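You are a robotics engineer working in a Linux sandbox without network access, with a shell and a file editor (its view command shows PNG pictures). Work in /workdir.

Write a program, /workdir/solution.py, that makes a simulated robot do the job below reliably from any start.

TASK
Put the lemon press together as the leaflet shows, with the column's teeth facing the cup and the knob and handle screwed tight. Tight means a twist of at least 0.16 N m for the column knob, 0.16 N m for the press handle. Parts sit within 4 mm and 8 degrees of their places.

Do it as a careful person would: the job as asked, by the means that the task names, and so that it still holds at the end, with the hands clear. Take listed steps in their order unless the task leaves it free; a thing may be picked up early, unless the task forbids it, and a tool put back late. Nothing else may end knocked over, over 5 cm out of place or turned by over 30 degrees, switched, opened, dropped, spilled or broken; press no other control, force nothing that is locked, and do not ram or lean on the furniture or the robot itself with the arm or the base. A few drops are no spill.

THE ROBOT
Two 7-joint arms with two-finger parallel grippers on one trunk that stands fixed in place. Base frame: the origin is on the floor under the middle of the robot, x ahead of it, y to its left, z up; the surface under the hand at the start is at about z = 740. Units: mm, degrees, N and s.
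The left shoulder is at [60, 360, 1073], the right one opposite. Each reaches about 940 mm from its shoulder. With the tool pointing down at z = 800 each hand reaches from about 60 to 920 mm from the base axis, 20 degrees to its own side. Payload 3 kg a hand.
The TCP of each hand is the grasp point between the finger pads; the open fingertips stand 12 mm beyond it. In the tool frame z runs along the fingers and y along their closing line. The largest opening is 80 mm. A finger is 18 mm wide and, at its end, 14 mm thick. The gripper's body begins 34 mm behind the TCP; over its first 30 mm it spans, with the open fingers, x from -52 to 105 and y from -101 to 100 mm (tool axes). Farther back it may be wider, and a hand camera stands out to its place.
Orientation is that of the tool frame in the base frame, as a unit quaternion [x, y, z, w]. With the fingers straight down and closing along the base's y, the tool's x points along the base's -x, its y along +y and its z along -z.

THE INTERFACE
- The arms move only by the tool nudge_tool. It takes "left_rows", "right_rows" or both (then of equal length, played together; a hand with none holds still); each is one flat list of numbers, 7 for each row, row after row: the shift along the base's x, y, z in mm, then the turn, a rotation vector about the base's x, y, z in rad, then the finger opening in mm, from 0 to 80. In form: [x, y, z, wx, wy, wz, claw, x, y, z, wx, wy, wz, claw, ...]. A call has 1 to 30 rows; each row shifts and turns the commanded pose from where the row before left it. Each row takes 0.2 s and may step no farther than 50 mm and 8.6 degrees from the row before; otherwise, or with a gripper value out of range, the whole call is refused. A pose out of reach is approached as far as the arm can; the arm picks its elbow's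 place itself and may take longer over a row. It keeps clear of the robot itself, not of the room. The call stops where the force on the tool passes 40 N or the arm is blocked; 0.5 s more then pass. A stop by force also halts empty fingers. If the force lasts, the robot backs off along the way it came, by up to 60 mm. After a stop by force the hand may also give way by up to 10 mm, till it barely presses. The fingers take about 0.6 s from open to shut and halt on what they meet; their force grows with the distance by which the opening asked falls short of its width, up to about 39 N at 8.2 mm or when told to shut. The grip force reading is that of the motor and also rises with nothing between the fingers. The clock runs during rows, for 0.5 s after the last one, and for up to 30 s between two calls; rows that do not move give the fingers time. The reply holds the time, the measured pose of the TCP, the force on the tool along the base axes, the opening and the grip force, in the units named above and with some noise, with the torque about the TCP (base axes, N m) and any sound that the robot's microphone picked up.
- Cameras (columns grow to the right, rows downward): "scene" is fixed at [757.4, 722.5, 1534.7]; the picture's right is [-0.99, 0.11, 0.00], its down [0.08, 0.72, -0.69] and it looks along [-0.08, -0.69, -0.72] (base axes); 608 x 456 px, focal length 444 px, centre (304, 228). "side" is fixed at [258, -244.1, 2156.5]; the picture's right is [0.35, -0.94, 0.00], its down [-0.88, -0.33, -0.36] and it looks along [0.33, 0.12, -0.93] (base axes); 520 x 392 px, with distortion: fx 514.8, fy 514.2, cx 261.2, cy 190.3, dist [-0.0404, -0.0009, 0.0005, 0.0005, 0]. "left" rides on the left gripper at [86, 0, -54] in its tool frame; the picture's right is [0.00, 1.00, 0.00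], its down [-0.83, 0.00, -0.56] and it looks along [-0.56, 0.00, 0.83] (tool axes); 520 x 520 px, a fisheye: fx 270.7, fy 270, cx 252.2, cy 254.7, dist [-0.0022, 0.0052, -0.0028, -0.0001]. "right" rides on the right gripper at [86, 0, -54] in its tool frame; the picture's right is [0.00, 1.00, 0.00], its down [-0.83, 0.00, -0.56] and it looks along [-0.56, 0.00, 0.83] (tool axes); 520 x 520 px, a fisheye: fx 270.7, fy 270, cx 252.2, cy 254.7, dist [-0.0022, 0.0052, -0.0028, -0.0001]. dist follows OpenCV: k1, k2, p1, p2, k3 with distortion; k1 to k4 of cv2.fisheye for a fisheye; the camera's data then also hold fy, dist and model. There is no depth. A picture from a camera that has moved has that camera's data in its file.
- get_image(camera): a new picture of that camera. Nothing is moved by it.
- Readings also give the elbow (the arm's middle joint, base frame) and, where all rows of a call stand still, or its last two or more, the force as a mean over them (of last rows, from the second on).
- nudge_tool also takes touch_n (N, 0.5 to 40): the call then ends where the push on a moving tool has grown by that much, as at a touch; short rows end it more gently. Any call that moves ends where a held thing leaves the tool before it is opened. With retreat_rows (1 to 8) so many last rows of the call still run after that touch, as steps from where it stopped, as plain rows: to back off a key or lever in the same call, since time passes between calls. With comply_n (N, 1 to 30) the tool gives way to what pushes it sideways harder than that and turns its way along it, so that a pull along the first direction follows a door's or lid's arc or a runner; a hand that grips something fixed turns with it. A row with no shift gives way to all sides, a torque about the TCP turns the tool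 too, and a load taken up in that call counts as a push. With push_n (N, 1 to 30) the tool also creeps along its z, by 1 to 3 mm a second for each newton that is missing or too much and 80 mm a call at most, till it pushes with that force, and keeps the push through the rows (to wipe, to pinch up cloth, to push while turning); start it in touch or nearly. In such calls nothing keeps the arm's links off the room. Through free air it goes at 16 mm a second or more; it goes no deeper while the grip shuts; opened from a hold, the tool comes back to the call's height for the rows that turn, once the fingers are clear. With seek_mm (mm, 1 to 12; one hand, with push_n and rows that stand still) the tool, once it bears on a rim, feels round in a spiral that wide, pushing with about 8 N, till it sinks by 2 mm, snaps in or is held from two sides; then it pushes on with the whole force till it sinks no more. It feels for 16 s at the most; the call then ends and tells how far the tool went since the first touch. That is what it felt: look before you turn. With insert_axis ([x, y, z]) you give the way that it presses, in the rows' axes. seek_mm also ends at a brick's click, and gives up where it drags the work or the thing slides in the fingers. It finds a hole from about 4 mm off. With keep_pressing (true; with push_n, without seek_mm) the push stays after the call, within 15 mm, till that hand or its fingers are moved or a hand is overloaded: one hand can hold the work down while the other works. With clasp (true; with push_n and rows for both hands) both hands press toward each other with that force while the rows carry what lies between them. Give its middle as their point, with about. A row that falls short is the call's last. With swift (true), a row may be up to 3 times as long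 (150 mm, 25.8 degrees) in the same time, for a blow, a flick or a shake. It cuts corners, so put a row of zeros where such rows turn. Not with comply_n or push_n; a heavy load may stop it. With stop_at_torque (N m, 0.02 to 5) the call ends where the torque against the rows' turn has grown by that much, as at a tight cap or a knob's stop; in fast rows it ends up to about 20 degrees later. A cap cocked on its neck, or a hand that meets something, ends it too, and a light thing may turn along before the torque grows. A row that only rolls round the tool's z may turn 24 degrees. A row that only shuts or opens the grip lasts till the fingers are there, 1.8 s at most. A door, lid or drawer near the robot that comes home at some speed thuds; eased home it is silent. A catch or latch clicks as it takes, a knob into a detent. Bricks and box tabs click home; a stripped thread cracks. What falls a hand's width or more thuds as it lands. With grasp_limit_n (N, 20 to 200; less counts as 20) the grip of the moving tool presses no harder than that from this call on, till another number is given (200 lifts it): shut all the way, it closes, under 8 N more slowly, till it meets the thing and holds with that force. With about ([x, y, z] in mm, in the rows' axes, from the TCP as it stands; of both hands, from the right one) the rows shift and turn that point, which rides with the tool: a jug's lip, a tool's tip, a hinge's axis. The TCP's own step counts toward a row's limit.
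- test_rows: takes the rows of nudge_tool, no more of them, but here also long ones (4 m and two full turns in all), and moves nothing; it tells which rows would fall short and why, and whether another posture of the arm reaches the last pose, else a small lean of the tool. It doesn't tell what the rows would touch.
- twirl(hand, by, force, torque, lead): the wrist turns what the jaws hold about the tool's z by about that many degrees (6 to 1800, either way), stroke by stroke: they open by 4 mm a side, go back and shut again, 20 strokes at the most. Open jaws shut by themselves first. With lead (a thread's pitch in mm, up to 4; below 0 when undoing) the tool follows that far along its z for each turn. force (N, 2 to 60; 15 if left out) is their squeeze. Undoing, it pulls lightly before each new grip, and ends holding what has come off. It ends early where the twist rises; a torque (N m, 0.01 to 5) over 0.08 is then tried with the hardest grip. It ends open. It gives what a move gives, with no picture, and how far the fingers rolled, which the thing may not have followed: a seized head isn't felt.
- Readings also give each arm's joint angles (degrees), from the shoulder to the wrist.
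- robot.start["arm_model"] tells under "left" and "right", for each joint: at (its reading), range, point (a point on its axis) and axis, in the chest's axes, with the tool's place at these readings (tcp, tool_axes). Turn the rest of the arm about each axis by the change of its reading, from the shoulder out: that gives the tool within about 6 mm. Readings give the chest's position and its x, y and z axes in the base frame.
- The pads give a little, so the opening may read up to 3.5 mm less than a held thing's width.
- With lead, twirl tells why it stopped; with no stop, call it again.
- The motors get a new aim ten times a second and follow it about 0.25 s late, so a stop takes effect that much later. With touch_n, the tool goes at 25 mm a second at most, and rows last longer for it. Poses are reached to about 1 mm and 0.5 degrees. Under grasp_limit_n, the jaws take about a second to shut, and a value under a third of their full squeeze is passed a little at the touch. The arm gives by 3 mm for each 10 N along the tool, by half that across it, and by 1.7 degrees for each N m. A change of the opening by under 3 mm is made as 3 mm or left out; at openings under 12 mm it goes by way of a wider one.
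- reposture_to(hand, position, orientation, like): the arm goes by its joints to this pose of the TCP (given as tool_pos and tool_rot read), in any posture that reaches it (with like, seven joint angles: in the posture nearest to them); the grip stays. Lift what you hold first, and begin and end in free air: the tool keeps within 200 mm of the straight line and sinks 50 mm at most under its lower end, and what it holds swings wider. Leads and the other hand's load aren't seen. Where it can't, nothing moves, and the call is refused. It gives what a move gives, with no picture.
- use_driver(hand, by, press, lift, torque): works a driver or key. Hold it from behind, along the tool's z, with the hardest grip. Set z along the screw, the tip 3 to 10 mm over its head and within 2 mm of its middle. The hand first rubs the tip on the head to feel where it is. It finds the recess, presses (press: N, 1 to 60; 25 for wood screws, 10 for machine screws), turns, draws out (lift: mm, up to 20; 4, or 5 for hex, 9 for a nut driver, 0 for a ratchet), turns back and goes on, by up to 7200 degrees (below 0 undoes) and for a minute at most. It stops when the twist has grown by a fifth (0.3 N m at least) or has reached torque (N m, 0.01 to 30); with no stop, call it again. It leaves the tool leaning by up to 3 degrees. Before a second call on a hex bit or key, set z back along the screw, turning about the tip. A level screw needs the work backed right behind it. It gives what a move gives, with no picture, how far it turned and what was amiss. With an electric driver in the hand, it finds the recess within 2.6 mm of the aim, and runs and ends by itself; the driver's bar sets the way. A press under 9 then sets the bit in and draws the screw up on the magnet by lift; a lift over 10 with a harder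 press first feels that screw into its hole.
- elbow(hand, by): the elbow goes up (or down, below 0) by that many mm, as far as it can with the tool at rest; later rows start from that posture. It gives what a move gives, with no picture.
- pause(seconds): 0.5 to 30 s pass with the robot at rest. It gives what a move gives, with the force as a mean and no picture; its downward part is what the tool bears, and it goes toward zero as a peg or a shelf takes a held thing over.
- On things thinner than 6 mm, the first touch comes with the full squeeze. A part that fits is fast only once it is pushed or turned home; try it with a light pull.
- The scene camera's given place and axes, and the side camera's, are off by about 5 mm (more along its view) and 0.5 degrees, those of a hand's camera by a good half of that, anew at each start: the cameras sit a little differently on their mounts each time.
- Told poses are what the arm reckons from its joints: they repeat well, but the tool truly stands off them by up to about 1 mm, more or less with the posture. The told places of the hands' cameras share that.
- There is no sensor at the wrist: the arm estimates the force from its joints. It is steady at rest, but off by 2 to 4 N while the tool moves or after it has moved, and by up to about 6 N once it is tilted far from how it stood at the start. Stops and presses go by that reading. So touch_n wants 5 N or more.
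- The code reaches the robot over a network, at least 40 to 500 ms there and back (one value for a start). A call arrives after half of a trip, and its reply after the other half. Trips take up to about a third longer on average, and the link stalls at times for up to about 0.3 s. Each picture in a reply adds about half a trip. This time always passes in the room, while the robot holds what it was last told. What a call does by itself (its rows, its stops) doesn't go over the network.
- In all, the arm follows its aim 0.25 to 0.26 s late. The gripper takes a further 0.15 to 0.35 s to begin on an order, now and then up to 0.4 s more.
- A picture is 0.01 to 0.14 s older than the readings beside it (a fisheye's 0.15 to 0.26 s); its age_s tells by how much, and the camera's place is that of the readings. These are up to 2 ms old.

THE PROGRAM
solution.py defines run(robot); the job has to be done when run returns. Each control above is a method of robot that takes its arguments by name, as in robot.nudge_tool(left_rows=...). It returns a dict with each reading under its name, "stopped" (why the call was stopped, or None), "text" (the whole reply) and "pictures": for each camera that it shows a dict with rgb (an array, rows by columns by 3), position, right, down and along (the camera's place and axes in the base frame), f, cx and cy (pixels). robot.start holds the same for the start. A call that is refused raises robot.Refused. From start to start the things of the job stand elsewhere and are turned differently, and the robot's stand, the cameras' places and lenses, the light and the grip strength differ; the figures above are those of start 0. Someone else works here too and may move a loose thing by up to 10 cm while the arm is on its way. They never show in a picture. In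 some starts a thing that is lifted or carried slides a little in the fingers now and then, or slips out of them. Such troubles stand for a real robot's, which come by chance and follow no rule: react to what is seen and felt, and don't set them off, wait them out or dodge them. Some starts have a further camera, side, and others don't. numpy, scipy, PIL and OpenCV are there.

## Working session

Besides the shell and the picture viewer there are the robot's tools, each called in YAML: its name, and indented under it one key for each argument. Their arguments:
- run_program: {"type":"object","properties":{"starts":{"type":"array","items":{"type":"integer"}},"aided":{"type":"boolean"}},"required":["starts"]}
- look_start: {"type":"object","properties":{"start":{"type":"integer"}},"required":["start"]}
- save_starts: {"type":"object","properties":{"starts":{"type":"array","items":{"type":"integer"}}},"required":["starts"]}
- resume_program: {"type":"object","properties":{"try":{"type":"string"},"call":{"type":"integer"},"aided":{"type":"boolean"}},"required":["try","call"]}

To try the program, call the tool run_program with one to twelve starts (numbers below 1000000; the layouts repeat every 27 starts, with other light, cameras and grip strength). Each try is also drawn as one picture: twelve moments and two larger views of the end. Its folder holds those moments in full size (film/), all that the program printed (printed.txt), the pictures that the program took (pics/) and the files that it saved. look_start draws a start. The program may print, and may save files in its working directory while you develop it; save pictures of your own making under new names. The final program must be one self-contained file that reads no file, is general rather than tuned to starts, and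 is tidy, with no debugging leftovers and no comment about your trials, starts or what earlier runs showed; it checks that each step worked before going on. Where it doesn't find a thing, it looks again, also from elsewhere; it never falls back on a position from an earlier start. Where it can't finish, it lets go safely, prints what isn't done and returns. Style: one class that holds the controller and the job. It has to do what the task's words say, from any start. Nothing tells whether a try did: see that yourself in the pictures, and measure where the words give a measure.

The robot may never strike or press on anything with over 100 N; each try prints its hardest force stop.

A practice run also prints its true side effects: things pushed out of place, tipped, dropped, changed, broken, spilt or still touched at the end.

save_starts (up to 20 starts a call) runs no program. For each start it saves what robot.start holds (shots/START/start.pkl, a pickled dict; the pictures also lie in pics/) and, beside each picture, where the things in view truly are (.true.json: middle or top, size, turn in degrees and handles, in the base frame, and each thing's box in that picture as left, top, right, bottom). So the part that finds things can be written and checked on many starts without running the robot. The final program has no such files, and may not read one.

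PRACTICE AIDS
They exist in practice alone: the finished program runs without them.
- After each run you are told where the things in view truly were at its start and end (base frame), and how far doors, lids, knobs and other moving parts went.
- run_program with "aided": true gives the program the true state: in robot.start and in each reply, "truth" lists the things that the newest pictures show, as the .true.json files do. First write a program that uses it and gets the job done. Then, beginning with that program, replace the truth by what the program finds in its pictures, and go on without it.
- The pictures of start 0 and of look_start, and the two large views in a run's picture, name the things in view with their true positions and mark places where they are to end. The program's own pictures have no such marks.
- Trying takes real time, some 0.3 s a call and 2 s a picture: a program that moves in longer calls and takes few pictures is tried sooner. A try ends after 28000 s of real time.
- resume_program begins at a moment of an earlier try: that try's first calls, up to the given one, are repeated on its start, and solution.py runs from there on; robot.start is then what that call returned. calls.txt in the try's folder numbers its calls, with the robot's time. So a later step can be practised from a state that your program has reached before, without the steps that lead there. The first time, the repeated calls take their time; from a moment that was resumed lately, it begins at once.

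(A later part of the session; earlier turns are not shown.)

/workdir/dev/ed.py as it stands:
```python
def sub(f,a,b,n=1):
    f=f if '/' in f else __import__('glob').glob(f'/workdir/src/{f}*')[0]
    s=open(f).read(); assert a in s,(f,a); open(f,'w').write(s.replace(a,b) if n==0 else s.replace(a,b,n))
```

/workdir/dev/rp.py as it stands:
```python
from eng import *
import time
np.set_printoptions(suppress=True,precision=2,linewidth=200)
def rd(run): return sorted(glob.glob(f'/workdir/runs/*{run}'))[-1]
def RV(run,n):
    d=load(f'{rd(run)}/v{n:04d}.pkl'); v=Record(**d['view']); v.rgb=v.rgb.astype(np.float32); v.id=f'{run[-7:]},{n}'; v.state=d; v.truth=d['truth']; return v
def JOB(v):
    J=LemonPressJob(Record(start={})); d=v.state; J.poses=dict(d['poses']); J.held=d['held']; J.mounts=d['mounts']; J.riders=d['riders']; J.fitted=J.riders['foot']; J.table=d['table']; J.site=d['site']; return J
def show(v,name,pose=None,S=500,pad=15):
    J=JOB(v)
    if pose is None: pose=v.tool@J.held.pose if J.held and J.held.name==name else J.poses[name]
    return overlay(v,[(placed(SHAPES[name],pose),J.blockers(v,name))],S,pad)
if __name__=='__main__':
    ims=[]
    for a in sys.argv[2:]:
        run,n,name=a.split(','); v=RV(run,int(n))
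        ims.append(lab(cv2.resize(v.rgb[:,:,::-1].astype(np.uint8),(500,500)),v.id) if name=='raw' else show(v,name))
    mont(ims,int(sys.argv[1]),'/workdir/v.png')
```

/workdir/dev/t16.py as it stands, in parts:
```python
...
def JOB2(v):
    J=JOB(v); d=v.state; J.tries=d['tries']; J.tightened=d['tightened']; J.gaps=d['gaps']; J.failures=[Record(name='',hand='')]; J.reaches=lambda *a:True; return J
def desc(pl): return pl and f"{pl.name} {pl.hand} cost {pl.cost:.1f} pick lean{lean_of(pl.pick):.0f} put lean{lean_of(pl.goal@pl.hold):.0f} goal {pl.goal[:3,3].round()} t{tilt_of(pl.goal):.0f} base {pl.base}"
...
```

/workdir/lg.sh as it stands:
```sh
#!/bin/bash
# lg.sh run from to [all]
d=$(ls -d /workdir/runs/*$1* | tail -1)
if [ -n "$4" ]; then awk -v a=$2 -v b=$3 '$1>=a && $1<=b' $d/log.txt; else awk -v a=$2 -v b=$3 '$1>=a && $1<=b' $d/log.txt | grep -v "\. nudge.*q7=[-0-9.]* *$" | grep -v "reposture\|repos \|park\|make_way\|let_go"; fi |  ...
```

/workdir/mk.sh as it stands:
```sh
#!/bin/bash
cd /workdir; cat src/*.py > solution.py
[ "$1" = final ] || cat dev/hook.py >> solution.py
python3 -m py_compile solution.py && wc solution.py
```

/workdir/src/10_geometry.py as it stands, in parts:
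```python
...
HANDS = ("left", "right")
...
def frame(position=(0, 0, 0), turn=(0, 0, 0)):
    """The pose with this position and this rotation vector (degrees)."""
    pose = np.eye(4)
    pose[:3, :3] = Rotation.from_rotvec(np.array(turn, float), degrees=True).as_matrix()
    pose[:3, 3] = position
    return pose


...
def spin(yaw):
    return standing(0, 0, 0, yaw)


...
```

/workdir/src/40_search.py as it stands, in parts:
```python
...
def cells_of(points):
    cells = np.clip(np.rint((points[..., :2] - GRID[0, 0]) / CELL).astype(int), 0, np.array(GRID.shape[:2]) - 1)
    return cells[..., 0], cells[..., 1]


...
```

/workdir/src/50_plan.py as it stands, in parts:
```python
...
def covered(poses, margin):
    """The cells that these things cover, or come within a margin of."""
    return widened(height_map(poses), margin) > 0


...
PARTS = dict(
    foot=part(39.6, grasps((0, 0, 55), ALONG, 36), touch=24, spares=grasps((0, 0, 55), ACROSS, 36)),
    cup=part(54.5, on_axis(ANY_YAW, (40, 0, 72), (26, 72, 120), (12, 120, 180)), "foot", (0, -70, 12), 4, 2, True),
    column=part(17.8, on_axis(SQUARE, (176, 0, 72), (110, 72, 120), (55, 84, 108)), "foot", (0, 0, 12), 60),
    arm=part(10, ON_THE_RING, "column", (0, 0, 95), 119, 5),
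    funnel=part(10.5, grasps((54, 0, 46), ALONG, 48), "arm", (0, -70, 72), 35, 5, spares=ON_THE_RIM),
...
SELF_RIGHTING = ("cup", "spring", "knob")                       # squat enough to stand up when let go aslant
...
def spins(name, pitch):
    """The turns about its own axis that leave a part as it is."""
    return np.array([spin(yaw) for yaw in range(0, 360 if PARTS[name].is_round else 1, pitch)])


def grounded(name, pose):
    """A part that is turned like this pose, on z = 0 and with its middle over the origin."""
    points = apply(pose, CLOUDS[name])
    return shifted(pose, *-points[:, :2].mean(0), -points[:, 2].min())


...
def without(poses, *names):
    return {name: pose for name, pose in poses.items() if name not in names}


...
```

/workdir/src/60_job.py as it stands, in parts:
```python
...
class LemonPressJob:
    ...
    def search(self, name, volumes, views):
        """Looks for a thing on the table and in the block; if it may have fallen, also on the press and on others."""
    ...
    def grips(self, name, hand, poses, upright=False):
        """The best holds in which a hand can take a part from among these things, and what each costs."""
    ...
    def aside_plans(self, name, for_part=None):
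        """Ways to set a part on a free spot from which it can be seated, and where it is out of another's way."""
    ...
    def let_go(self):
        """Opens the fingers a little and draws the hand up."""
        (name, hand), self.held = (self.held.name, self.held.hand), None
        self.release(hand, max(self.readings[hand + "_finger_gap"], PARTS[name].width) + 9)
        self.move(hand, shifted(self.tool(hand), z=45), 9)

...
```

```bash
cd /workdir; W=230 ./lg.sh 049_start101 505 640 | grep -v " fit m" | cut -c1-230
```

```text
 507 943.4 . nudge r (669.9,-124.9,776.3 y84.1 t0.3) g39.9/0 F[-1.9, -0.3, 0.7] T[0.05, -0.24, -0.2] q7=-57.9 {'touch_n': 8} 
 510 946.9 < grasp = None 
 510 946.9 > lift <head right cost 1.1 goal(721.3,23.4,896.9 y-99.3 t0.8) hold(0.0,-36.0,37.0 y90.0 t0.0)>
 512 948.6 locate_held [v512] = None inhand [-35.6 -0.1 37. ] world(673.9,-89.7,760.7 y-6.0 t0.9) ERR(-0.5,0.2,-0.5 y-0) truetilt 0 z761.0
 512 948.6 < lift = None 
 512 948.6 > lower <head right cost 1.1 goal(721.3,23.4,896.9 y-99.3 t0.8) hold(0.0,-36.0,37.0 y90.0 t0.0)>
 513 950.4 . nudge r (670.1,-125.0,837.2 y84.1 t0.1) g0.0/27 F[0.3, 0.4, 2.0] T[-0.02, -0.11, -0.15] q7=-58.6 STOP row 3 (right hand): the held thing left the tool; the commanded pose is now the measured one 
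 514 952.1 . pause r (670.3,-125.0,837.1 y84.1 t0.1) g0.0/27 F[0.2, 0.4, 1.8] T[-0.02, -0.12, -0.14] q7=-58.6 {'seconds': 1} 
 514 952.1 !! the head slipped out of the fingers
 516 956.9 > survey 0
 542 1003.7 locate leaflet [v532 v540 v530 v534] [6 0.30 0.01 4] 18 = 0.63 (964.0,-233.8,739.7 y-90.2 t0.0) ERR(-2.2,-3.8,-0.4 y-0) truetilt 0 z740.0
 542 1003.7 locate foot [v540 v538 v536 v524] [6 0.30 0.01 4] 18 = 0.53 (723.0,21.4,739.8 y-99.8 t0.2) ERR(-0.2,-0.9,-0.5 y0) truetilt 0 z740.0
 542 1003.7 locate block [v522 v524 v536 v540] [6 0.30 0.01 4] 18 = 0.69 (883.2,207.3,739.7 y-83.4 t0.0) ERR(-0.8,-0.7,-0.3 y-0) truetilt 0 z740.0
 542 1003.7 locate knob [v538 v540 v536 v534] [6 0.30 0.01 4] 18 = 0.73 (576.5,-95.0,740.0 y0.0 t0.0) ERR(-1.5,-1.0,-0.0 y-86) truetilt 0 z740.0
 542 1003.7 find_on_press head [v540 v538 v536 v524] = m0.25 s0.60(720.5,24.1,894.6 y-100.8 t1.6) 
 542 1003.7 locate head [v540 v538 v534 v536] [2 0.30 0.01 2] 4 = 0.57 (672.4,-89.2,738.9 y-6.0 t0.0) ERR(-1.0,-0.7,-1.1 y-0) truetilt 0 z740.0
 542 1003.7 search head [arr arr] [v518 v520 v522 v524 v528 v530 v532 v534] = None (672.4,-89.2,738.9 y-6.0 t0.0) ERR(-1.0,-0.7,-1.1 y-0) truetilt 0 z740.0 cpu99
 542 1003.7 > take_stock [v540 v538 v536 v524]
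 542 1003.7 find_on_press funnel [v540 v538 v536 v524] = m0.68 s0.40(654.3,33.4,808.4 y-98.6 t1.8) 
 542 1003.7 find_on_press strainer [v540 v538 v536 v524] = m0.55 s0.63(653.4,34.2,846.4 y-98.6 t1.8) cpu12
 542 1003.7 < take_stock = None cup column arm spring funnel strainer cpu13
 542 1003.7 < survey = None cpu120
 542 1003.7 hindrances head = [] 
 543 1003.7 feasible [<head right cost 4.1 goal(721.0,23.1,896.8 y-99.2 t0.8) hold(0.0,-36.0,37.0 y90.0 t36.0)> = <head right cost 4.1 goal(721.0,23.1,896.8 y-99.2 t0.8) hold(0.0,-36.0,37.0 y90.0 t36.0)> 
 543 1003.7 next_plan = <head right cost 4.1 goal(721.0,23.1,896.8 y-99.2 t0.8) hold(0.0,-36.0,37.0 y90.0 t36.0)> 
 543 1003.7 > carry_out <head right cost 4.1 goal(721.0,23.1,896.8 y-99.2 t0.8) hold(0.0,-36.0,37.0 y90.0 t36.0)>
 543 1003.7 > grasp <head right cost 4.1 goal(721.0,23.1,896.8 y-99.2 t0.8) hold(0.0,-36.0,37.0 y90.0 t36.0)>
 547 1040.4 > watch v547
 547 1040.4 < watch = None 
 548 1040.4 locate head [v548] [4 0.30 0.30 3] 20 = 0.57 (673.1,-87.6,739.3 y-6.4 t0.2) ERR(-0.6,0.9,-0.8 y-0) truetilt 0 z740.0
 550 1045.5 . nudge r (669.2,-123.6,776.1 y83.5 t35.8) g39.8/0 F[1.5, 1.6, 2.1] T[-0.03, 0.02, 0.13] q7=-120.6 {'touch_n': 8} 
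 551 1046.8 < grasp = None 
 551 1046.8 > lift <head right cost 4.1 goal(721.0,23.1,896.8 y-99.2 t0.8) hold(0.0,-36.0,37.0 y90.0 t36.0)>
 553 1048.5 locate_held [v553] = None inhand [-7.1 -0. 50.6] world(672.9,-88.1,761.0 y-6.5 t0.7) ERR(-0.8,0.6,-0.2 y-1) truetilt 0 z761.0
 553 1048.5 < lift = None 
 553 1048.5 > lower <head right cost 4.1 goal(721.0,23.1,896.8 y-99.2 t0.8) hold(0.0,-36.0,37.0 y90.0 t36.0)>
 561 1059.7 locate_held [v557 v559 v561] = None inhand [-7.2 0.4 50.4] world(721.0,23.1,968.5 y-98.6 t0.9) ERR(-0.9,0.7,1.1 y0) truetilt 1 z966.0
 561 1059.7 locate column [v557 v559 v561] [1.50 0.80 0.70 1.20] = 0.00 (722.9,22.4,751.8 y-99.2 t0.8) ERR(-1.4,0.9,-0.3 y1) truetilt 1 z752.0
 561 1059.7 !! the column is not where it was
 562 1059.7 feasible [<head right cost 7.7 goal(730.0,-250.0,740.0 y-135.0 t0.0) hold(0.3,-35.5,36.4 y89.4 t36.1)> = <head right cost 7.7 goal(730.0,-250.0,740.0 y-135.0 t0.0) hold(0.3,-35.5,36.4 y89.4 t36.1)> 
 562 1059.7 next_plan = <head right cost 7.7 goal(730.0,-250.0,740.0 y-135.0 t0.0) hold(0.3,-35.5,36.4 y89.4 t36.1)> 
 562 1059.7 > carry_out <head right cost 7.7 goal(730.0,-250.0,740.0 y-135.0 t0.0) hold(0.3,-35.5,36.4 y89.4 t36.1)>
 562 1059.7 > lower <head right cost 7.7 goal(730.0,-250.0,740.0 y-135.0 t0.0) hold(0.3,-35.5,36.4 y89.4 t36.1)>
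 565 1067.5 locate_held [v565] = None inhand [-7.8 0.3 50. ] world(729.9,-250.6,773.9 y-135.7 t0.4) ERR(0.4,0.8,1.1 y0) truetilt 1 z772.0
 567 1071.6 . nudge r (705.3,-225.7,777.2 y-45.1 t36.1) g17.9/35 F[-1.8, -1.8, -1.3] T[0.45, 0.01, 0.31] q7=43.5 {'touch_n': 7} STOP row 8 (right hand): TOUCH
 568 1073.3 . pause r (704.4,-225.3,777.1 y-45.1 t36.0) g17.9/34 F[-1.3, -2.2, -2.4] T[0.44, -0.01, 0.24] q7=43.6 {'seconds': 1} 
 569 1073.3 locate_held [v569] = None inhand [-8.3 0.3 49.5] world(730.1,-250.3,741.9 y-135.2 t1.0) ERR(0.0,0.6,0.4 y-0) truetilt 1 z740.0
 569 1073.3 < lower = (730.1,-250.3,741.9 y-135.2 t1.0) 
 580 1091.0 locate head [v576 v578] [1.50 1.50 2 2] 16 = 0.62 (729.5,-249.8,740.2 y-135.1 t0.5) ERR(-0.1,0.9,0.0 y-0) truetilt 0 z740.0
 580 1091.0 < carry_out = None 
 580 1091.0 > survey 0
 606 1137.7 locate leaflet [v596 v604 v594 v598] [6 0.30 0.01 4] 18 = 0.61 (964.4,-232.2,739.8 y-90.1 t0.0) ERR(-1.8,-2.2,-0.2 y-0) truetilt 0 z740.0
 606 1137.7 locate foot [v604 v602 v600 v588] [6 0.30 0.01 4] 18 = 0.52 (723.2,21.7,739.6 y-99.7 t0.2) ERR(-0.1,-0.6,-0.7 y0) truetilt 0 z740.0
 606 1137.7 locate block [v586 v600 v588 v604] [6 0.30 0.01 4] 18 = 0.67 (883.3,207.4,739.7 y-83.3 t0.0) ERR(-0.7,-0.6,-0.3 y-0) truetilt 0 z740.0
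 606 1137.7 locate head [v604 v596 v594 v592] [6 0.30 0.01 4] 18 = 0.59 (728.1,-250.6,739.8 y-135.9 t0.5) ERR(-1.1,0.6,-0.4 y-1) truetilt 0 z740.0
 606 1137.7 locate knob [v602 v604 v600 v598] [6 0.30 0.01 4] 18 = 0.76 (576.4,-94.9,739.9 y0.0 t0.0) ERR(-1.6,-1.0,-0.1 y-86) truetilt 0 z740.0
 606 1137.7 > take_stock [v604 v602 v600 v588]
 606 1137.7 find_on_press funnel [v604 v602 v600 v588] = m0.65 s0.43(654.6,34.8,808.9 y-98.5 t1.8) 
 606 1137.7 find_on_press strainer [v604 v602 v600 v588] = m0.55 s0.59(653.4,35.1,846.8 y-98.5 t1.8) cpu12
 606 1137.7 < take_stock = None cup column arm spring funnel strainer cpu14
 606 1137.7 < survey = None cpu22
 606 1137.7 hindrances head = [] 
 607 1137.7 feasible [<head right cost 0.8 goal(721.1,23.4,896.6 y-99.2 t0.8) hold(-0.0,-36.0,37.0 y-90.0 t0.0)> = <head right cost 0.8 goal(721.1,23.4,896.6 y-99.2 t0.8) hold(-0.0,-36.0,37.0 y-90.0 t0.0)> 
 607 1137.7 next_plan = <head right cost 0.8 goal(721.1,23.4,896.6 y-99.2 t0.8) hold(-0.0,-36.0,37.0 y-90.0 t0.0)> 
 607 1137.7 > carry_out <head right cost 0.8 goal(721.1,23.4,896.6 y-99.2 t0.8) hold(-0.0,-36.0,37.0 y-90.0 t0.0)>
 607 1137.7 > grasp <head right cost 0.8 goal(721.1,23.4,896.6 y-99.2 t0.8) hold(-0.0,-36.0,37.0 y-90.0 t0.0)>
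 611 1159.7 > watch v611
 611 1159.7 < watch = None 
 612 1159.7 locate head [v612] [4 0.30 0.30 3] 20 = 0.67 (730.0,-250.1,739.8 y-135.1 t0.2) ERR(0.4,0.7,-0.3 y-0) truetilt 0 z740.0
 614 1164.5 . nudge r (704.3,-224.8,777.4 y135.1 t0.2) g40.0/0 F[-0.7, -1.1, 0.5] T[0.39, -0.17, -0.08] q7=-120.7 {'touch_n': 8} 
 617 1168.3 < grasp = None 
 617 1168.3 > lift <head right cost 0.8 goal(721.1,23.4,896.6 y-99.2 t0.8) hold(-0.0,-36.0,37.0 y-90.0 t0.0)>
 619 1170.1 locate_held [v619] = None inhand [36.9 0.1 36.3] world(730.5,-250.6,762.2 y-135.4 t0.4) ERR(-0.9,0.5,-0.0 y-0) truetilt 0 z762.0
 619 1170.1 < lift = None 
 619 1170.1 > lower <head right cost 0.8 goal(721.1,23.4,896.6 y-99.2 t0.8) hold(-0.0,-36.0,37.0 y-90.0 t0.0)>
 627 1182.0 locate_held [v623 v625 v627] = None inhand [37.3 -0.1 36.1] world(721.5,23.8,968.6 y-99.1 t1.4) ERR(-0.7,0.8,-0.9 y-0) truetilt 1 z967.0
 627 1182.0 locate column [v623 v625 v627] [1.50 0.80 0.70 1.20] = 0.63 (723.4,23.1,751.1 y-99.1 t0.4) ERR(-0.4,1.0,-0.9 y1) truetilt 1 z752.0
 631 1191.1 . nudge r (686.0,28.1,933.8 y170.7 t0.7) g17.8/35 F[0.1, 1.3, 0.0] T[0.13, 0.02, 0.11] q7=-133.0 {'touch_n': 7} STOP row 18 (right hand): TOUCH
 632 1192.9 . pause r (686.1,28.1,933.9 y170.7 t0.7) g17.8/35 F[0.1, 1.2, -0.6] T[0.15, 0.05, 0.11] q7=-133.0 {'seconds': 1} 
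 632 1192.9 < lower = (722.3,22.9,896.1 y-99.1 t0.4) 
```

```bash
cd /workdir; python3 - <<'E'
import re,glob,collections
W=dict(foot=39.6,cup=54.5,column=17.8,arm=10,funnel=10.5,strainer=36,spring=35,head=17.8,knob=29.5,handle=25.2)
H=collections.defaultdict(list)
for f in sorted(glob.glob('runs/0[34]*/log.txt')):
    held=None;lo=None
    for l in open(f):
        m=re.search(r'> (lift|lower) <(\w+)',l)
        if m:
            if held!=m[2]: lo=99
            held=m[2]
        if held and ('> let_go' in l or 'slipped out' in l):
            H[held].append((lo,f.split('/')[1],l.split()[0])); held=None
        m=re.search(r'\. (nudge|pause).* g([\d.]+)/',l)
        if m and held:
            g=float(m[2])
            if g>=2.5: lo=min(lo,g)
for k,v in H.items():
    v=sorted(v); print(k,W[k],len(v),v[:7])
E
```

```text
foot 39.6 69 [(39.1, '038_start27', '40'), (39.1, '039_start46', '70'), (39.2, '039_start44', '45'), (39.3, '040_start55', '52'), (39.4, '041_start68', '67'), (39.5, '031_start38', '71'), (39.5, '040_start53', '64')]
cup 54.5 84 [(5.3, '049_start101', '157'), (14.4, '043_start82', '97'), (19.8, '040_start55', '122'), (26.9, '039_start50', '33'), (38.7, '049_start97', '65'), (42.8, '049_start101', '92'), (53.8, '043_start76', '129')]
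column 17.8 90 [(17.7, '039_start45', '127'), (17.7, '039_start46', '175'), (17.7, '040_start53', '126'), (17.8, '038_start34', '126'), (17.8, '038_start34', '197'), (17.8, '039_start47', '151'), (17.8, '039_start50', '137')]
arm 10 71 [(9.6, '049_start102', '126'), (9.8, '047_start95', '149'), (9.9, '047_start86', '183'), (10.1, '040_start52', '397'), (10.1, '043_start76', '206'), (10.1, '047_start94', '211'), (10.1, '049_start98', '192')]
funnel 10.5 76 [(8.2, '044_start73', '66'), (8.8, '045_start73', '98'), (9.8, '049_start101', '361'), (13.4, '041_start71', '201'), (13.4, '043_start77', '167'), (13.4, '047_start94', '251'), (13.4, '049_start101', '311')]
strainer 36 82 [(19.7, '042_start13', '305'), (23.1, '039_start50', '242'), (33.5, '040_start59', '946'), (34.1, '049_start98', '278'), (34.3, '047_start84', '291'), (34.3, '047_start93', '301'), (34.4, '036_start38', '270')]
spring 35 90 [(19.6, '040_start54', '472'), (19.7, '040_start59', '344'), (20.0, '040_start57', '362'), (25.2, '047_start93', '332'), (34.3, '031_start27', '306'), (34.3, '036_start27', '265'), (34.3, '036_start38', '307')]
head 17.8 86 [(17.6, '039_start44', '415'), (17.7, '031_start27', '346'), (17.7, '036_start27', '304'), (17.7, '038_start27', '302'), (17.7, '039_start45', '365'), (17.7, '040_start52', '551'), (17.7, '043_start79', '324')]
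knob 29.5 82 [(27.3, '049_start102', '466'), (27.6, '036_start27', '492'), (27.6, '036_start27', '700'), (27.6, '038_start27', '510'), (27.6, '040_start54', '708'), (27.7, '041_start63', '572'), (27.7, '041_start66', '610')]
handle 25.2 106 [(19.7, '040_start59', '671'), (20.0, '040_start52', '834'), (21.2, '036_start31', '1531'), (23.9, '047_start93', '653'), (24.6, '036_start38', '691'), (24.6, '047_start85', '1226'), (24.6, '047_start87', '603')]
```

```bash
cd /workdir; for f in runs/0[34]*/log.txt; do grep -A3 "left the tool" $f | awk -v f=$f 'BEGIN{RS="--\n"} !/slipped/{print f": "substr($0,1,420)}'; done | sed 's/  */ /g' | cut -c1-330 | head -60
```

```text
runs/042_start13/log.txt: 170 361.2 . nudge r (682.6,-246.5,849.4 y-7.7 t0.2) g0.0/29 F[-0.3, -0.2, -1.0] T[-0.03, 0.17, 0.0] E[-346, 1297] Q[0, 32, 11, 108, -9, 40] q7=24.5 STOP stopped in row 6 (right hand): the held thing left the tool; the commanded pose is now the measured one 
 171 362.8 . pause r (682.5,-246.8,849.1 y-7.8 t0.2) g0.0/29 F[0.8, -0.8, -1.3] T[0.04, 0.17, 0.06] E[-346, 1297] Q[0, 32, 11, 108, -9, 40] q7=24.6 {'seconds'
runs/049_start101/log.txt: 149 290.7 . nudge l (662.5,41.1,822.4 y3.6 t45.5) g6.9/35 F[2.2, 8.9, 6.5] T[0.25, -0.15, -0.16] E[97, 1207] Q[73, 54, -44, 117, 5, -12] q7=51.3 STOP stopped in row 3 (left hand): the held thing left the tool; the commanded pose is now the measured one 
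 150 292.5 . pause l (662.0,41.0,822.5 y3.6 t45.7) g6.7/35 F[3.0, 9.3, 6.9] T[0.34, -0.2, -0.13] E[96, 1207] Q[73, 54, -44, 117, 5, -12] q7=51.4 {'seconds
```

```bash
cd /workdir; python3 - <<'E'
import sys; sys.path.insert(0,'dev')
from ed import sub
sub('60','''        if self.held and self.readings[self.held.hand + "_finger_gap"] < 2.5:
            name, self.held = self.held.name, None
            raise InterruptedError(f"the {name} slipped out of the fingers")
''','''        if self.held and self.readings[self.held.hand + "_finger_gap"] < PARTS[self.held.name].width / 2:
            name = self.held.name
            self.let_go()                                       # the fingers may have caught it by an edge
            raise InterruptedError(f"the {name} slipped out of the fingers")
''')
E
W=230 ./lg.sh 049_start102 380 560 | grep -v " fit m\|leaflet\|block" | cut -c1-230 | head -90
```

```text
 381 766.7 . nudge r (633.9,-444.0,755.6 y105.0 t0.2) g51.9/0 F[0.5, -0.5, -0.2] T[0.13, -0.07, 0.2] q7=-115.2 {'touch_n': 8} 
 384 770.6 < grasp = None 
 384 770.6 > lift <knob right cost 0.7 goal(621.8,-28.4,950.6 y37.7 t0.2) hold(0.0,-0.0,16.0 y105.0 t0.0)>
 386 772.5 locate_held [v386] = None inhand [ 0.4 0.1 15.1] world(633.2,-443.3,762.3 y-0.0 t0.6) ERR(-0.8,0.8,0.2 y-0) truetilt 0 z762.0
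 386 772.5 < lift = None 
 386 772.5 > lower <knob right cost 0.7 goal(621.8,-28.4,950.6 y37.7 t0.2) hold(0.0,-0.0,16.0 y105.0 t0.0)>
 388 777.3 . nudge r (641.0,-261.7,814.1 y120.4 t0.1) g0.0/16 F[1.6, -1.7, -0.2] T[0.29, 0.1, 0.04] q7=-109.0 STOP row 11 (right hand): the held thing left the tool; the commanded pose is now the measured one 
 389 779.2 . pause r (641.1,-261.9,814.6 y120.4 t0.2) g0.0/16 F[1.6, -2.3, -0.6] T[0.31, 0.23, -0.06] q7=-109.1 {'seconds': 1} 
 389 779.2 !! the knob slipped out of the fingers
 391 785.1 > survey 0
 418 836.9 locate foot [v411 v414 v416 v409] [6 0.30 0.01 4] 18 = 0.59 (620.7,-28.5,740.8 y97.2 t0.5) ERR(0.6,0.4,-0.2 y0) truetilt 0 z740.0
 418 836.9 find_on_press knob [v411 v414 v416 v409] = m0.33 s0.64(619.4,-26.5,945.5 y96.8 t0.3) 
 418 836.9 locate knob [v416 v407 v405 v403] [2 0.30 0.01 2] 4 = 0.83 (683.2,-253.2,759.3 y134.3 t179.0) ERR(0.3,-0.1,-0.8 y-170) truetilt 180 z740.0
 418 836.9 search knob [arr arr] [v393 v395 v397 v399 v403 v405 v407 v409] = None (683.2,-253.2,759.3 y134.3 t179.0) ERR(0.3,-0.1,-0.8 y-170) truetilt 180 z740.0 cpu5
 418 836.9 > take_stock [v411 v414 v416 v409]
 418 836.9 find_on_press funnel [v411 v414 v416 v409] = m0.69 s0.22(689.5,-20.3,810.9 y97.0 t3.0) 
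 418 836.9 find_on_press strainer [v411 v414 v416 v409] = m0.66 s0.26(691.4,-20.0,848.8 y97.0 t3.0) cpu9
 418 836.9 < take_stock = None cup column arm spring head funnel strainer cpu10
 418 836.9 < survey = None cpu24
 418 836.9 hindrances knob = [] 
 418 836.9 feasible [] = None 
 418 836.9 feasible [] = None 
 418 836.9 next_plan = None 
 418 836.9 > survey 1
 444 904.7 locate foot [v438 v440 v442 v436] [6 0.30 0.01 4] 18 = 0.61 (620.9,-28.8,740.8 y97.4 t0.5) ERR(0.7,0.2,-0.2 y0) truetilt 0 z740.0
 444 904.7 find_on_press knob [v438 v440 v442 v436] = m0.36 s0.62(620.1,-27.4,945.1 y97.0 t0.5) 
 444 904.7 locate knob [v442 v434 v432 v440] [2 0.30 0.01 2] 4 = 0.77 (683.0,-252.6,760.6 y60.9 t179.1) ERR(0.1,0.4,0.5 y117) truetilt 180 z740.0
 444 904.7 search knob [arr arr] [v420 v422 v424 v426 v430 v432 v434 v436] = None (683.0,-252.6,760.6 y60.9 t179.1) ERR(0.1,0.4,0.5 y117) truetilt 180 z740.0 cpu7
 444 904.7 > take_stock [v438 v440 v442 v436]
 444 904.7 find_on_press funnel [v438 v440 v442 v436] = m0.70 s0.21(690.8,-18.7,811.1 y98.6 t1.5) 
 444 904.7 find_on_press strainer [v438 v440 v442 v436] = m0.68 s0.23(691.7,-19.0,849.1 y98.6 t1.5) cpu12
 444 904.7 < take_stock = None cup column arm spring head funnel strainer cpu14
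 444 904.7 < survey = None cpu30
 444 904.7 hindrances knob = [] 
 444 904.7 feasible [] = None 
 445 904.7 feasible [<knob right cost 25.4 goal(639.4,-300.2,758.3 y-149.5 t105.0) hold(-8.5,2.2,1.9 y165.0 t152.0)> = <knob right cost 25.4 goal(639.4,-300.2,758.3 y-149.5 t105.0) hold(-8.5,2.2,1.9 y165.0 t152.0)> 
 445 904.7 next_plan = <knob right cost 25.4 goal(639.4,-300.2,758.3 y-149.5 t105.0) hold(-8.5,2.2,1.9 y165.0 t152.0)> 
 445 904.7 > carry_out <knob right cost 25.4 goal(639.4,-300.2,758.3 y-149.5 t105.0) hold(-8.5,2.2,1.9 y165.0 t152.0)>
 445 904.7 > grasp <knob right cost 25.4 goal(639.4,-300.2,758.3 y-149.5 t105.0) hold(-8.5,2.2,1.9 y165.0 t152.0)>
 449 938.6 > watch v449
 449 938.6 < watch = None 
 450 938.6 locate knob [v450] [4 0.30 0.30 3] 20 = 0.91 (683.3,-252.6,760.3 y151.7 t179.4) ERR(0.3,0.3,0.2 y-152) truetilt 180 z740.0
 453 945.1 . nudge r (691.9,-250.3,758.8 y-165.4 t28.4) g51.4/0 F[0.2, -2.4, 0.3] T[0.18, 0.16, -0.04] q7=-185.1 {'touch_n': 8} 
 454 947.0 < grasp = None 
 454 947.0 > lift <knob right cost 25.4 goal(639.4,-300.2,758.3 y-149.5 t105.0) hold(-8.5,2.2,1.9 y165.0 t152.0)>
 456 948.8 locate_held [v456] = None inhand [-9.8 -0.1 3.2] world(681.8,-252.8,782.0 y39.7 t177.9) ERR(-0.9,0.3,-0.3 y95) truetilt 180 z762.0
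 456 948.8 < lift = None 
 456 948.8 > lower <knob right cost 25.4 goal(639.4,-300.2,758.3 y-149.5 t105.0) hold(-8.5,2.2,1.9 y165.0 t152.0)>
 462 963.6 locate_held [v462] = None inhand [-9.6 -0.1 3.1] world(639.5,-300.7,792.1 y-149.8 t104.2) ERR(0.9,0.4,3.0 y118) truetilt 107 z771.0
 464 968.0 . nudge r (634.0,-297.1,767.1 y-10.8 t45.2) g27.3/23 F[0.0, -2.0, 1.1] T[0.19, 0.14, -0.01] q7=-0.4 {'touch_n': 7} STOP row 8 (right hand): TOUCH
 465 969.9 . pause r (634.1,-297.2,767.1 y-10.8 t45.2) g27.3/23 F[0.1, -2.1, 0.8] T[0.22, 0.15, -0.02] q7=-0.4 {'seconds': 1} 
 466 969.9 locate_held [v466] = None inhand [-9.7 -0.2 3.2] world(638.8,-300.1,758.5 y-149.0 t105.1) ERR(0.1,-0.2,2.1 y119) truetilt 108 z738.0
 466 969.9 < lower = (638.8,-300.1,758.5 y149.7 t74.9) 
 477 988.2 locate knob [v473 v475] [1.50 1.50 2 2] 16 = 0.28 (638.8,-300.1,758.5 y-149.0 t105.1) ERR(-8.9,0.8,6.1 y127) truetilt 86 z734.0
 477 988.2 !! the knob is not where it was put
 477 988.2 > survey 0
 503 1038.1 locate foot [v499 v497 v501 v495] [6 0.30 0.01 4] 18 = 0.58 (620.7,-28.5,740.9 y97.7 t0.5) ERR(0.5,0.7,-0.1 y1) truetilt 0 z740.0
 503 1038.1 find_on_press knob [v499 v497 v501 v495] = m0.29 s0.66(619.8,-28.2,945.3 y97.2 t0.3) 
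 503 1038.1 locate knob [v501 v491 v489 v493] [2 0.30 0.01 2] 4 = 0.86 (648.2,-301.9,753.3 y176.0 t87.4) ERR(0.2,-0.2,4.7 y92) truetilt 86 z734.0
 503 1038.1 search knob [arr arr] [v479 v481 v483 v485 v489 v491 v493 v495] = None (648.2,-301.9,753.3 y176.0 t87.4) ERR(0.2,-0.2,4.7 y92) truetilt 86 z734.0 cpu7
 503 1038.1 > take_stock [v499 v497 v501 v495]
 503 1038.1 find_on_press funnel [v499 v497 v501 v495] = m0.66 s0.21(689.5,-19.7,810.9 y97.2 t2.4) 
 503 1038.1 find_on_press strainer [v499 v497 v501 v495] = m0.64 s0.26(691.1,-19.5,848.9 y97.2 t2.4) cpu11
 503 1038.1 < take_stock = None cup column arm spring head funnel strainer cpu12
 503 1038.1 < survey = None cpu28
 503 1038.1 hindrances knob = [] 
 503 1038.1 feasible [] = None 
 504 1038.1 feasible [<knob right cost 7.8 goal(730.1,-295.6,746.6 y-90.0 t28.0) hold(-2.3,-0.0,9.1 y180.0 t72.0)> = <knob right cost 7.8 goal(730.1,-295.6,746.6 y-90.0 t28.0) hold(-2.3,-0.0,9.1 y180.0 t72.0)> 
 504 1038.1 next_plan = <knob right cost 7.8 goal(730.1,-295.6,746.6 y-90.0 t28.0) hold(-2.3,-0.0,9.1 y180.0 t72.0)> 
 504 1038.1 > carry_out <knob right cost 7.8 goal(730.1,-295.6,746.6 y-90.0 t28.0) hold(-2.3,-0.0,9.1 y180.0 t72.0)>
 504 1038.1 > grasp <knob right cost 7.8 goal(730.1,-295.6,746.6 y-90.0 t28.0) hold(-2.3,-0.0,9.1 y180.0 t72.0)>
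 506 1064.2 > watch v506
 506 1064.2 < watch = None 
 507 1064.2 locate knob [v507] [4 0.30 0.30 3] 20 = 0.91 (648.3,-301.7,754.1 y175.8 t87.5) ERR(0.3,0.0,5.5 y92) truetilt 86 z734.0
 509 1069.4 . nudge r (639.4,-301.0,756.2 y-3.8 t15.5) g52.0/0 F[0.9, -2.1, 1.3] T[0.18, -0.19, 0.26] q7=22.2 {'touch_n': 8} 
 510 1071.5 < grasp = None 
 510 1071.5 > lift <knob right cost 7.8 goal(730.1,-295.6,746.6 y-90.0 t28.0) hold(-2.3,-0.0,9.1 y180.0 t72.0)>
 512 1073.4 locate_held [v512] = None inhand [-7.8 0.1 4.3] world(647.4,-301.1,776.5 y175.7 t83.7) ERR(-0.6,0.7,6.3 y92) truetilt 86 z756.0
 512 1073.4 < lift = None 
 512 1073.4 > lower <knob right cost 7.8 goal(730.1,-295.6,746.6 y-90.0 t28.0) hold(-2.3,-0.0,9.1 y180.0 t72.0)>
 517 1083.4 locate_held [v517] = None inhand [-7.7 0.1 4.1] world(730.4,-295.7,780.9 y-90.0 t28.6) ERR(0.4,0.5,4.2 y110) truetilt 30 z770.0
 519 1087.8 . nudge r (729.9,-298.5,755.5 y90.3 t41.0) g28.9/23 F[-1.0, -2.4, 0.9] T[0.45, -0.18, -0.05] q7=-45.4 {'touch_n': 7} STOP row 8 (right hand): TOUCH
 520 1089.6 . pause r (730.0,-298.7,755.5 y90.3 t41.0) g28.9/23 F[-1.0, -2.4, 0.9] T[0.43, -0.17, -0.05] q7=-45.4 {'seconds': 1} 
 521 1089.6 locate_held [v521] = None inhand [-7.4 0.1 4.3] world(729.9,-295.9,747.4 y-90.0 t26.6) ERR(-0.1,0.6,4.1 y110) truetilt 28 z737.0
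 521 1089.6 < lower = (729.9,-295.9,747.4 y-90.0 t26.6) 
 532 1106.8 locate knob [v528 v530] [1.50 1.50 2 2] 16 = 0.53 (730.1,-297.9,743.4 y-90.0 t27.0) ERR(0.2,1.5,-3.0 y113) truetilt 0 z740.0
 532 1106.8 < carry_out = None 
 532 1106.8 hindrances knob = [] 
 533 1106.8 feasible [<knob right cost 1.5 goal(620.9,-28.5,950.9 y-22.8 t0.2) hold(-0.0,0.0,16.0 y180.0 t0.0)> = <knob right cost 1.5 goal(620.9,-28.5,950.9 y-22.8 t0.2) hold(-0.0,0.0,16.0 y180.0 t0.0)> 
 533 1106.8 next_plan = <knob right cost 1.5 goal(620.9,-28.5,950.9 y-22.8 t0.2) hold(-0.0,0.0,16.0 y180.0 t0.0)> 
```

```bash
cd /workdir; ./mk.sh; cat dev/t16.py; cat dev/eng.py | head -30
```

```text
 1680 10647 90157 solution.py
from rp import *
import sys
def views(run,ids): return [RV(run,n) for n in ids]
def JOB2(v):
    J=JOB(v); d=v.state; J.tries=d['tries']; J.tightened=d['tightened']; J.gaps=d['gaps']; J.failures=[Record(name='',hand='')]; J.reaches=lambda *a:True; return J
def desc(pl): return pl and f"{pl.name} {pl.hand} cost {pl.cost:.1f} pick lean{lean_of(pl.pick):.0f} put lean{lean_of(pl.goal@pl.hold):.0f} goal {pl.goal[:3,3].round()} t{tilt_of(pl.goal):.0f} base {pl.base}"
if __name__=='__main__':
    run,name=sys.argv[1:3]; V=views(run,list(map(int,sys.argv[3:]))); J=JOB2(V[-1]); J.poses.pop(name,None)
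    vol=tone_volume(V[:8]),tone_volume(V[:8],J.table); om=J.measure; log=[]; J.measure=lambda *a:(log.append(om(*a)),log[-1])[1]
    t0=time.time(); J.search(name,vol,V); print(f'{time.time()-t0:.0f}s',V[-1].truth[NAMES[name]])
    for r in sorted(log,key=lambda r:-r.match)[:6]: print(f'{r.match:.2f}',apply(r.pose,CLOUDS[name]).mean(0).round(),r.pose[:3,2].round(2))
    if name in J.poses:
        mont([overlay(v,[(placed(SHAPES[name],J.poses[name]),J.blockers(v,name))],350) for v in nearest(V,J.poses[name])],4,'/workdir/v.png')
        t0=time.time(); print(desc(J.next_plan()),f'{time.time()-t0:.0f}s')
import sys,re,glob,pickle,os
sys.path.insert(0,'/workdir/dev'); sys.path.insert(0,'/workdir')
from mont import *
for f in ('10_geometry','20_shapes','25_consts','30_vision','40_search','50_plan','60_job'): exec(compile(open(f'/workdir/src/{f}.py').read(),f,'exec'))
def parse(path='/workdir/dev/shapes_src.txt'):
    out={}
    for m in re.finditer(r'^(\w+) = (.*?)(?=^\w+ = |\Z)',open(path).read(),re.S|re.M):
        names={}; vals=[]; labs=[]
        def sub(k):
            t=k.group(1)
            if t in names: return f'P[{names[t]}]'
            n,_,v=t.rpartition('='); vals.append(float(v)); labs.append(n)
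            if n: names[n]=len(vals)-1
            return f'P[{len(vals)-1}]'
        out[m.group(1)]=Record(code=re.sub(r'\{([^}]*)\}',sub,m.group(2)).strip(),vals=np.array(vals),labs=labs,text=m.group(2))
    return out
def build(s,P=None): return eval(s.code,globals(),{'P':s.vals if P is None else P})
def retext(s):
    it=iter(s.vals); seen=set()
    def sub(k):
        t=k.group(1)
        if t in seen: return k.group(0)
        n,_,v=t.rpartition('='); seen.add(n); return '{'+(n+'=' if n else '')+f'{next(it):.2f}'+'}'
    return re.sub(r'\{([^}]*)\}',sub,s.text)
MOUNT=frame((86.5,0,-54.6)); MOUNT[:3,:3]=np.array([[0,1,0],[-.827,0,-.5622],[-.5622,0,.827]]).T
def mkview(p):
    told=np.eye(4); told[:3,:3]=np.array([p['right'],p['down'],p['along']]).T; told[:3,3]=p['position']
    tool=np.eye(4); tool[:3,3],tool[:3,:3]=p['tool']
    return Record(rgb=p['rgb'].astype(np.float32),eye=tool@MOUNT,told=told,tool=tool,gap=p['gap'],hand=p['cam'],focal=np.array([p['f'],p['fy']]),centre=np.array([p['cx'],p['cy']]),dist=list(p['dist']),truth={t['name']:t for t in p.get('truth') or []})
def LV(run,n): v=mkview(load(glob.glob(f'/workdir/runs/{run}*/{n:03d}_*.pkl')[0])); v.id=f'{run},{n}'; return v
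```

```bash
cd /workdir/dev; export OMP_NUM_THREADS=1; cat > t60.py <<'E'
from t16 import *
v=RV('049_start102',449); J=JOB2(v); J.held=None; J.site=J.poses['foot']
rng=np.random.default_rng(0); n=0
for k in range(30):
    x,y=rng.uniform(580,900),rng.uniform(-420,450)
    if covered(without(J.poses,'knob'),40)[cells_of(np.array([x,y,0]))]: continue
    J.poses['knob']=frame((x,y,760.0))@spin(rng.uniform(0,360))@frame(turn=(180-rng.normal()*.7,0,0))@spin(rng.uniform(0,360))
    t0=time.time(); pl=J.aside_plans('knob'); print(round(x),round(y),[len(J.grips('knob',h,J.poses)[0]) for h in HANDS],len(pl),desc(pl[0]) if pl else None,f'{time.time()-t0:.0f}s')
E
python3 t60.py
```

```text
784 -185 [0, 19] 161 knob right cost 23.8 pick lean28 put lean47 goal [ 639. -250.  758.] t105 base None 2s
872 108 [0, 0] 0 None 2s
813 -267 [0, 20] 0 None 2s
715 -395 [0, 39] 165 knob right cost 20.1 pick lean28 put lean47 goal [ 639. -350.  758.] t105 base None 3s
777 -86 [0, 6] 0 None 2s
704 -302 [0, 38] 152 knob right cost 20.8 pick lean28 put lean47 goal [ 663. -330.  758.] t105 base None 2s
763 -140 [0, 13] 0 None 2s
779 -347 [0, 30] 176 knob right cost 20.3 pick lean28 put lean47 goal [ 639. -350.  758.] t105 base None 2s
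688 -289 [0, 40] 0 None 2s
644 -341 [0, 38] 192 knob right cost 20.5 pick lean28 put lean47 goal [ 639. -350.  758.] t105 base None 2s
644 400 [24, 0] 120 knob left cost 20.3 pick lean26 put lean47 goal [639. 450. 758.] t105 base None 2s
885 15 [0, 0] 0 None 2s
884 -20 [0, 0] 0 None 2s
831 -59 [0, 0] 0 None 2s
617 214 [28, 21] 246 knob right cost 22.5 pick lean27 put lean47 goal [ 663. -205.  758.] t105 base None 2s
856 434 [14, 0] 0 None 2s
734 -218 [0, 33] 204 knob right cost 20.5 pick lean27 put lean47 goal [ 639. -350.  758.] t105 base None 2s
814 115 [0, 0] 0 None 2s
```

```bash
cd /workdir; export OMP_NUM_THREADS=1; python3 - <<'E'
import sys; sys.path.insert(0,'dev')
from ed import sub
sub('50','''        return np.eye(4)[None]
    lying =''','''        return np.eye(4)[None]
    if tilt > 170 and name in SELF_RIGHTING:                    # on its head, it can be tipped to any side
        return np.array([grounded(name, frame(turn=(0, 105, 0)) @ turn) for turn in spins(name, 30)])
    lying =''')
E
cd dev; python3 t60.py; sed -i "s/'knob'/PART/g; s/760.0/Z/; 1a PART=sys.argv[1]; Z=dict(knob=760.,cup=792.)[PART]" t60.py
```

```text
784 -185 [0, 19] 200 knob right cost 20.7 pick lean28 put lean47 goal [ 639. -250.  758.] t105 base None 3s
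872 108 [0, 0] 0 None 2s
813 -267 [0, 20] 199 knob right cost 20.5 pick lean28 put lean47 goal [ 639. -350.  758.] t105 base None 2s
715 -395 [0, 39] 155 knob right cost 20.1 pick lean28 put lean47 goal [ 639. -350.  758.] t105 base None 2s
777 -86 [0, 6] 216 knob right cost 24.2 pick lean29 put lean47 goal [ 663. -205.  758.] t105 base None 2s
704 -302 [0, 38] 147 knob right cost 20.3 pick lean28 put lean47 goal [ 663. -330.  758.] t105 base None 2s
763 -140 [0, 13] 185 knob right cost 20.9 pick lean28 put lean47 goal [ 639. -350.  758.] t105 base None 2s
779 -347 [0, 30] 153 knob right cost 20.3 pick lean28 put lean47 goal [ 639. -350.  758.] t105 base None 2s
688 -289 [0, 40] 152 knob right cost 20.1 pick lean28 put lean47 goal [ 639. -350.  758.] t105 base None 2s
644 -341 [0, 38] 150 knob right cost 19.8 pick lean28 put lean47 goal [ 639. -350.  758.] t105 base None 2s
644 400 [24, 0] 80 knob left cost 20.1 pick lean28 put lean47 goal [639. 450. 758.] t105 base None 2s
885 15 [0, 0] 0 None 2s
884 -20 [0, 0] 0 None 2s
831 -59 [0, 0] 0 None 2s
617 214 [28, 21] 232 knob left cost 21.5 pick lean29 put lean47 goal [663. 445. 758.] t105 base None 2s
856 434 [14, 0] 74 knob left cost 21.2 pick lean28 put lean47 goal [663. 445. 758.] t105 base None 2s
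734 -218 [0, 33] 163 knob right cost 20.4 pick lean27 put lean47 goal [ 663. -205.  758.] t105 base None 2s
814 115 [0, 0] 0 None 2s
```

```bash
cd /workdir; export OMP_NUM_THREADS=1; python3 - <<'E'
import sys; sys.path.insert(0,'dev')
from ed import sub
sub('50','''        return np.array([grounded(name, frame(turn=(0, 105, 0)) @ turn) for turn in spins(name, 30)])
''','''        return np.array([grounded(name, frame(turn=(0, left, 0)) @ turn)
                         for left in (105, 90) for turn in spins(name, 30)])
''')
E
cd dev; cat > t61.py <<'E'
from t16 import *
v=RV('049_start102',30); J=JOB2(v); J.held=None; J.site=J.poses['foot']; PART=sys.argv[1]; Z=dict(knob=760.,cup=792.)[PART]
rng=np.random.default_rng(0); n=0
for k in range(40):
    x,y=rng.uniform(580,900),rng.uniform(-420,450)
    if covered(without(J.poses,PART),45)[cells_of(np.array([x,y,0]))]: continue
    J.poses[PART]=frame((x,y,Z))@spin(rng.uniform(0,360))@frame(turn=(180-rng.normal()*.7,0,0))@spin(rng.uniform(0,360))
    t0=time.time(); pl=J.aside_plans(PART); print(round(x),round(y),[len(J.grips(PART,h,J.poses)[0]) for h in HANDS],len(pl),desc(pl[0]) if pl else None,f'{time.time()-t0:.0f}s')
E
python3 t61.py cup; python3 t61.py knob; cd ..; ./mk.sh
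```

```text
 1683 10683 90415 solution.py
Traceback (most recent call last):
  File "/workdir/dev/t61.py", line 2, in <module>
    v=RV('049_start102',30); J=JOB2(v); J.held=None; J.site=J.poses['foot']; PART=sys.argv[1]; Z=dict(knob=760.,cup=792.)[PART]
  File "/workdir/dev/rp.py", line 6, in RV
    d=load(f'{rd(run)}/v{n:04d}.pkl'); v=Record(**d['view']); v.rgb=v.rgb.astype(np.float32); v.id=f'{run[-7:]},{n}'; v.state=d; v.truth=d['truth']; return v
  File "/workdir/dev/mont.py", line 2, in load
    def load(f): return pickle.load(open(f,'rb'))
                                    ~~~~^^^^^^^^
FileNotFoundError: [Errno 2] No such file or directory: '/workdir/runs/049_start102/v0030.pkl'
Traceback (most recent call last):
  File "/workdir/dev/t61.py", line 2, in <module>
    v=RV('049_start102',30); J=JOB2(v); J.held=None; J.site=J.poses['foot']; PART=sys.argv[1]; Z=dict(knob=760.,cup=792.)[PART]
  File "/workdir/dev/rp.py", line 6, in RV
    d=load(f'{rd(run)}/v{n:04d}.pkl'); v=Record(**d['view']); v.rgb=v.rgb.astype(np.float32); v.id=f'{run[-7:]},{n}'; v.state=d; v.truth=d['truth']; return v
  File "/workdir/dev/mont.py", line 2, in load
    def load(f): return pickle.load(open(f,'rb'))
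                                    ~~~~^^^^^^^^
FileNotFoundError: [Errno 2] No such file or directory: '/workdir/runs/049_start102/v0030.pkl'
```

```bash
cd /workdir/dev; export OMP_NUM_THREADS=1; ls ../runs/049_start102/v00[2-4]*; n=$(ls ../runs/049_start102/v00[2-4]* | sed -n 3p | sed 's/.*v0*//; s/.pkl//'); sed -i "s/,30); J=/,$n); J=/" t61.py; python3 t61.py cup; python3 t61.py knob
```

```text
../runs/049_start102/v0020.pkl
../runs/049_start102/v0025.pkl
../runs/049_start102/v0026.pkl
../runs/049_start102/v0031.pkl
../runs/049_start102/v0034.pkl
../runs/049_start102/v0036.pkl
../runs/049_start102/v0039.pkl
589 -312 [40, 40] 192 cup left cost 23.0 pick lean48 put lean27 goal [700. 437. 780.] t105 base None 5s
703 448 [40, 0] 115 cup left cost 23.9 pick lean12 put lean63 goal [667. 395. 780.] t105 base None 4s
763 -140 [32, 40] 200 cup left cost 25.3 pick lean36 put lean41 goal [700. 437. 780.] t105 base None 4s
779 -347 [0, 40] 76 cup right cost 25.3 pick lean12 put lean63 goal [ 625. -287.  780.] t105 base None 4s
654 -375 [0, 40] 109 cup right cost 22.1 pick lean23 put lean52 goal [ 653. -325.  780.] t105 base None 4s
885 15 [1, 0] 277 cup left cost 30.6 pick lean48 put lean27 goal [700. 437. 780.] t105 base None 4s
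884 -20 [0, 0] 0 None 5s
856 434 [40, 0] 106 cup left cost 19.9 pick lean36 put lean45 goal [700. 437. 780.] t105 base None 5s
593 -406 [0, 30] 58 knob right cost 24.2 pick lean28 put lean47 goal [ 589. -350.  758.] t105 base None 2s
581 326 [23, 10] 117 knob left cost 27.6 pick lean28 put lean47 goal [589. 250. 758.] t105 base None 2s
589 -312 [11, 35] 85 knob right cost 24.0 pick lean28 put lean47 goal [ 589. -325.  758.] t105 base None 2s
703 448 [14, 0] 37 knob left cost 27.3 pick lean28 put lean47 goal [735. 433. 758.] t105 base None 2s
763 -140 [2, 11] 207 knob right cost 27.4 pick lean28 put lean47 goal [ 613. -155.  758.] t105 base None 2s
779 -347 [0, 12] 93 knob right cost 28.0 pick lean28 put lean47 goal [ 613. -155.  758.] t105 base None 2s
654 -375 [0, 23] 68 knob right cost 25.0 pick lean27 put lean47 goal [ 589. -350.  758.] t105 base None 2s
885 15 [0, 0] 0 None 1s
884 -20 [0, 0] 0 None 1s
856 434 [10, 0] 47 knob left cost 27.5 pick lean28 put lean47 goal [735. 433. 758.] t105 base None 2s
722 390 [6, 0] 78 knob left cost 29.8 pick lean28 put lean47 goal [735. 433. 758.] t105 base None 2s
```

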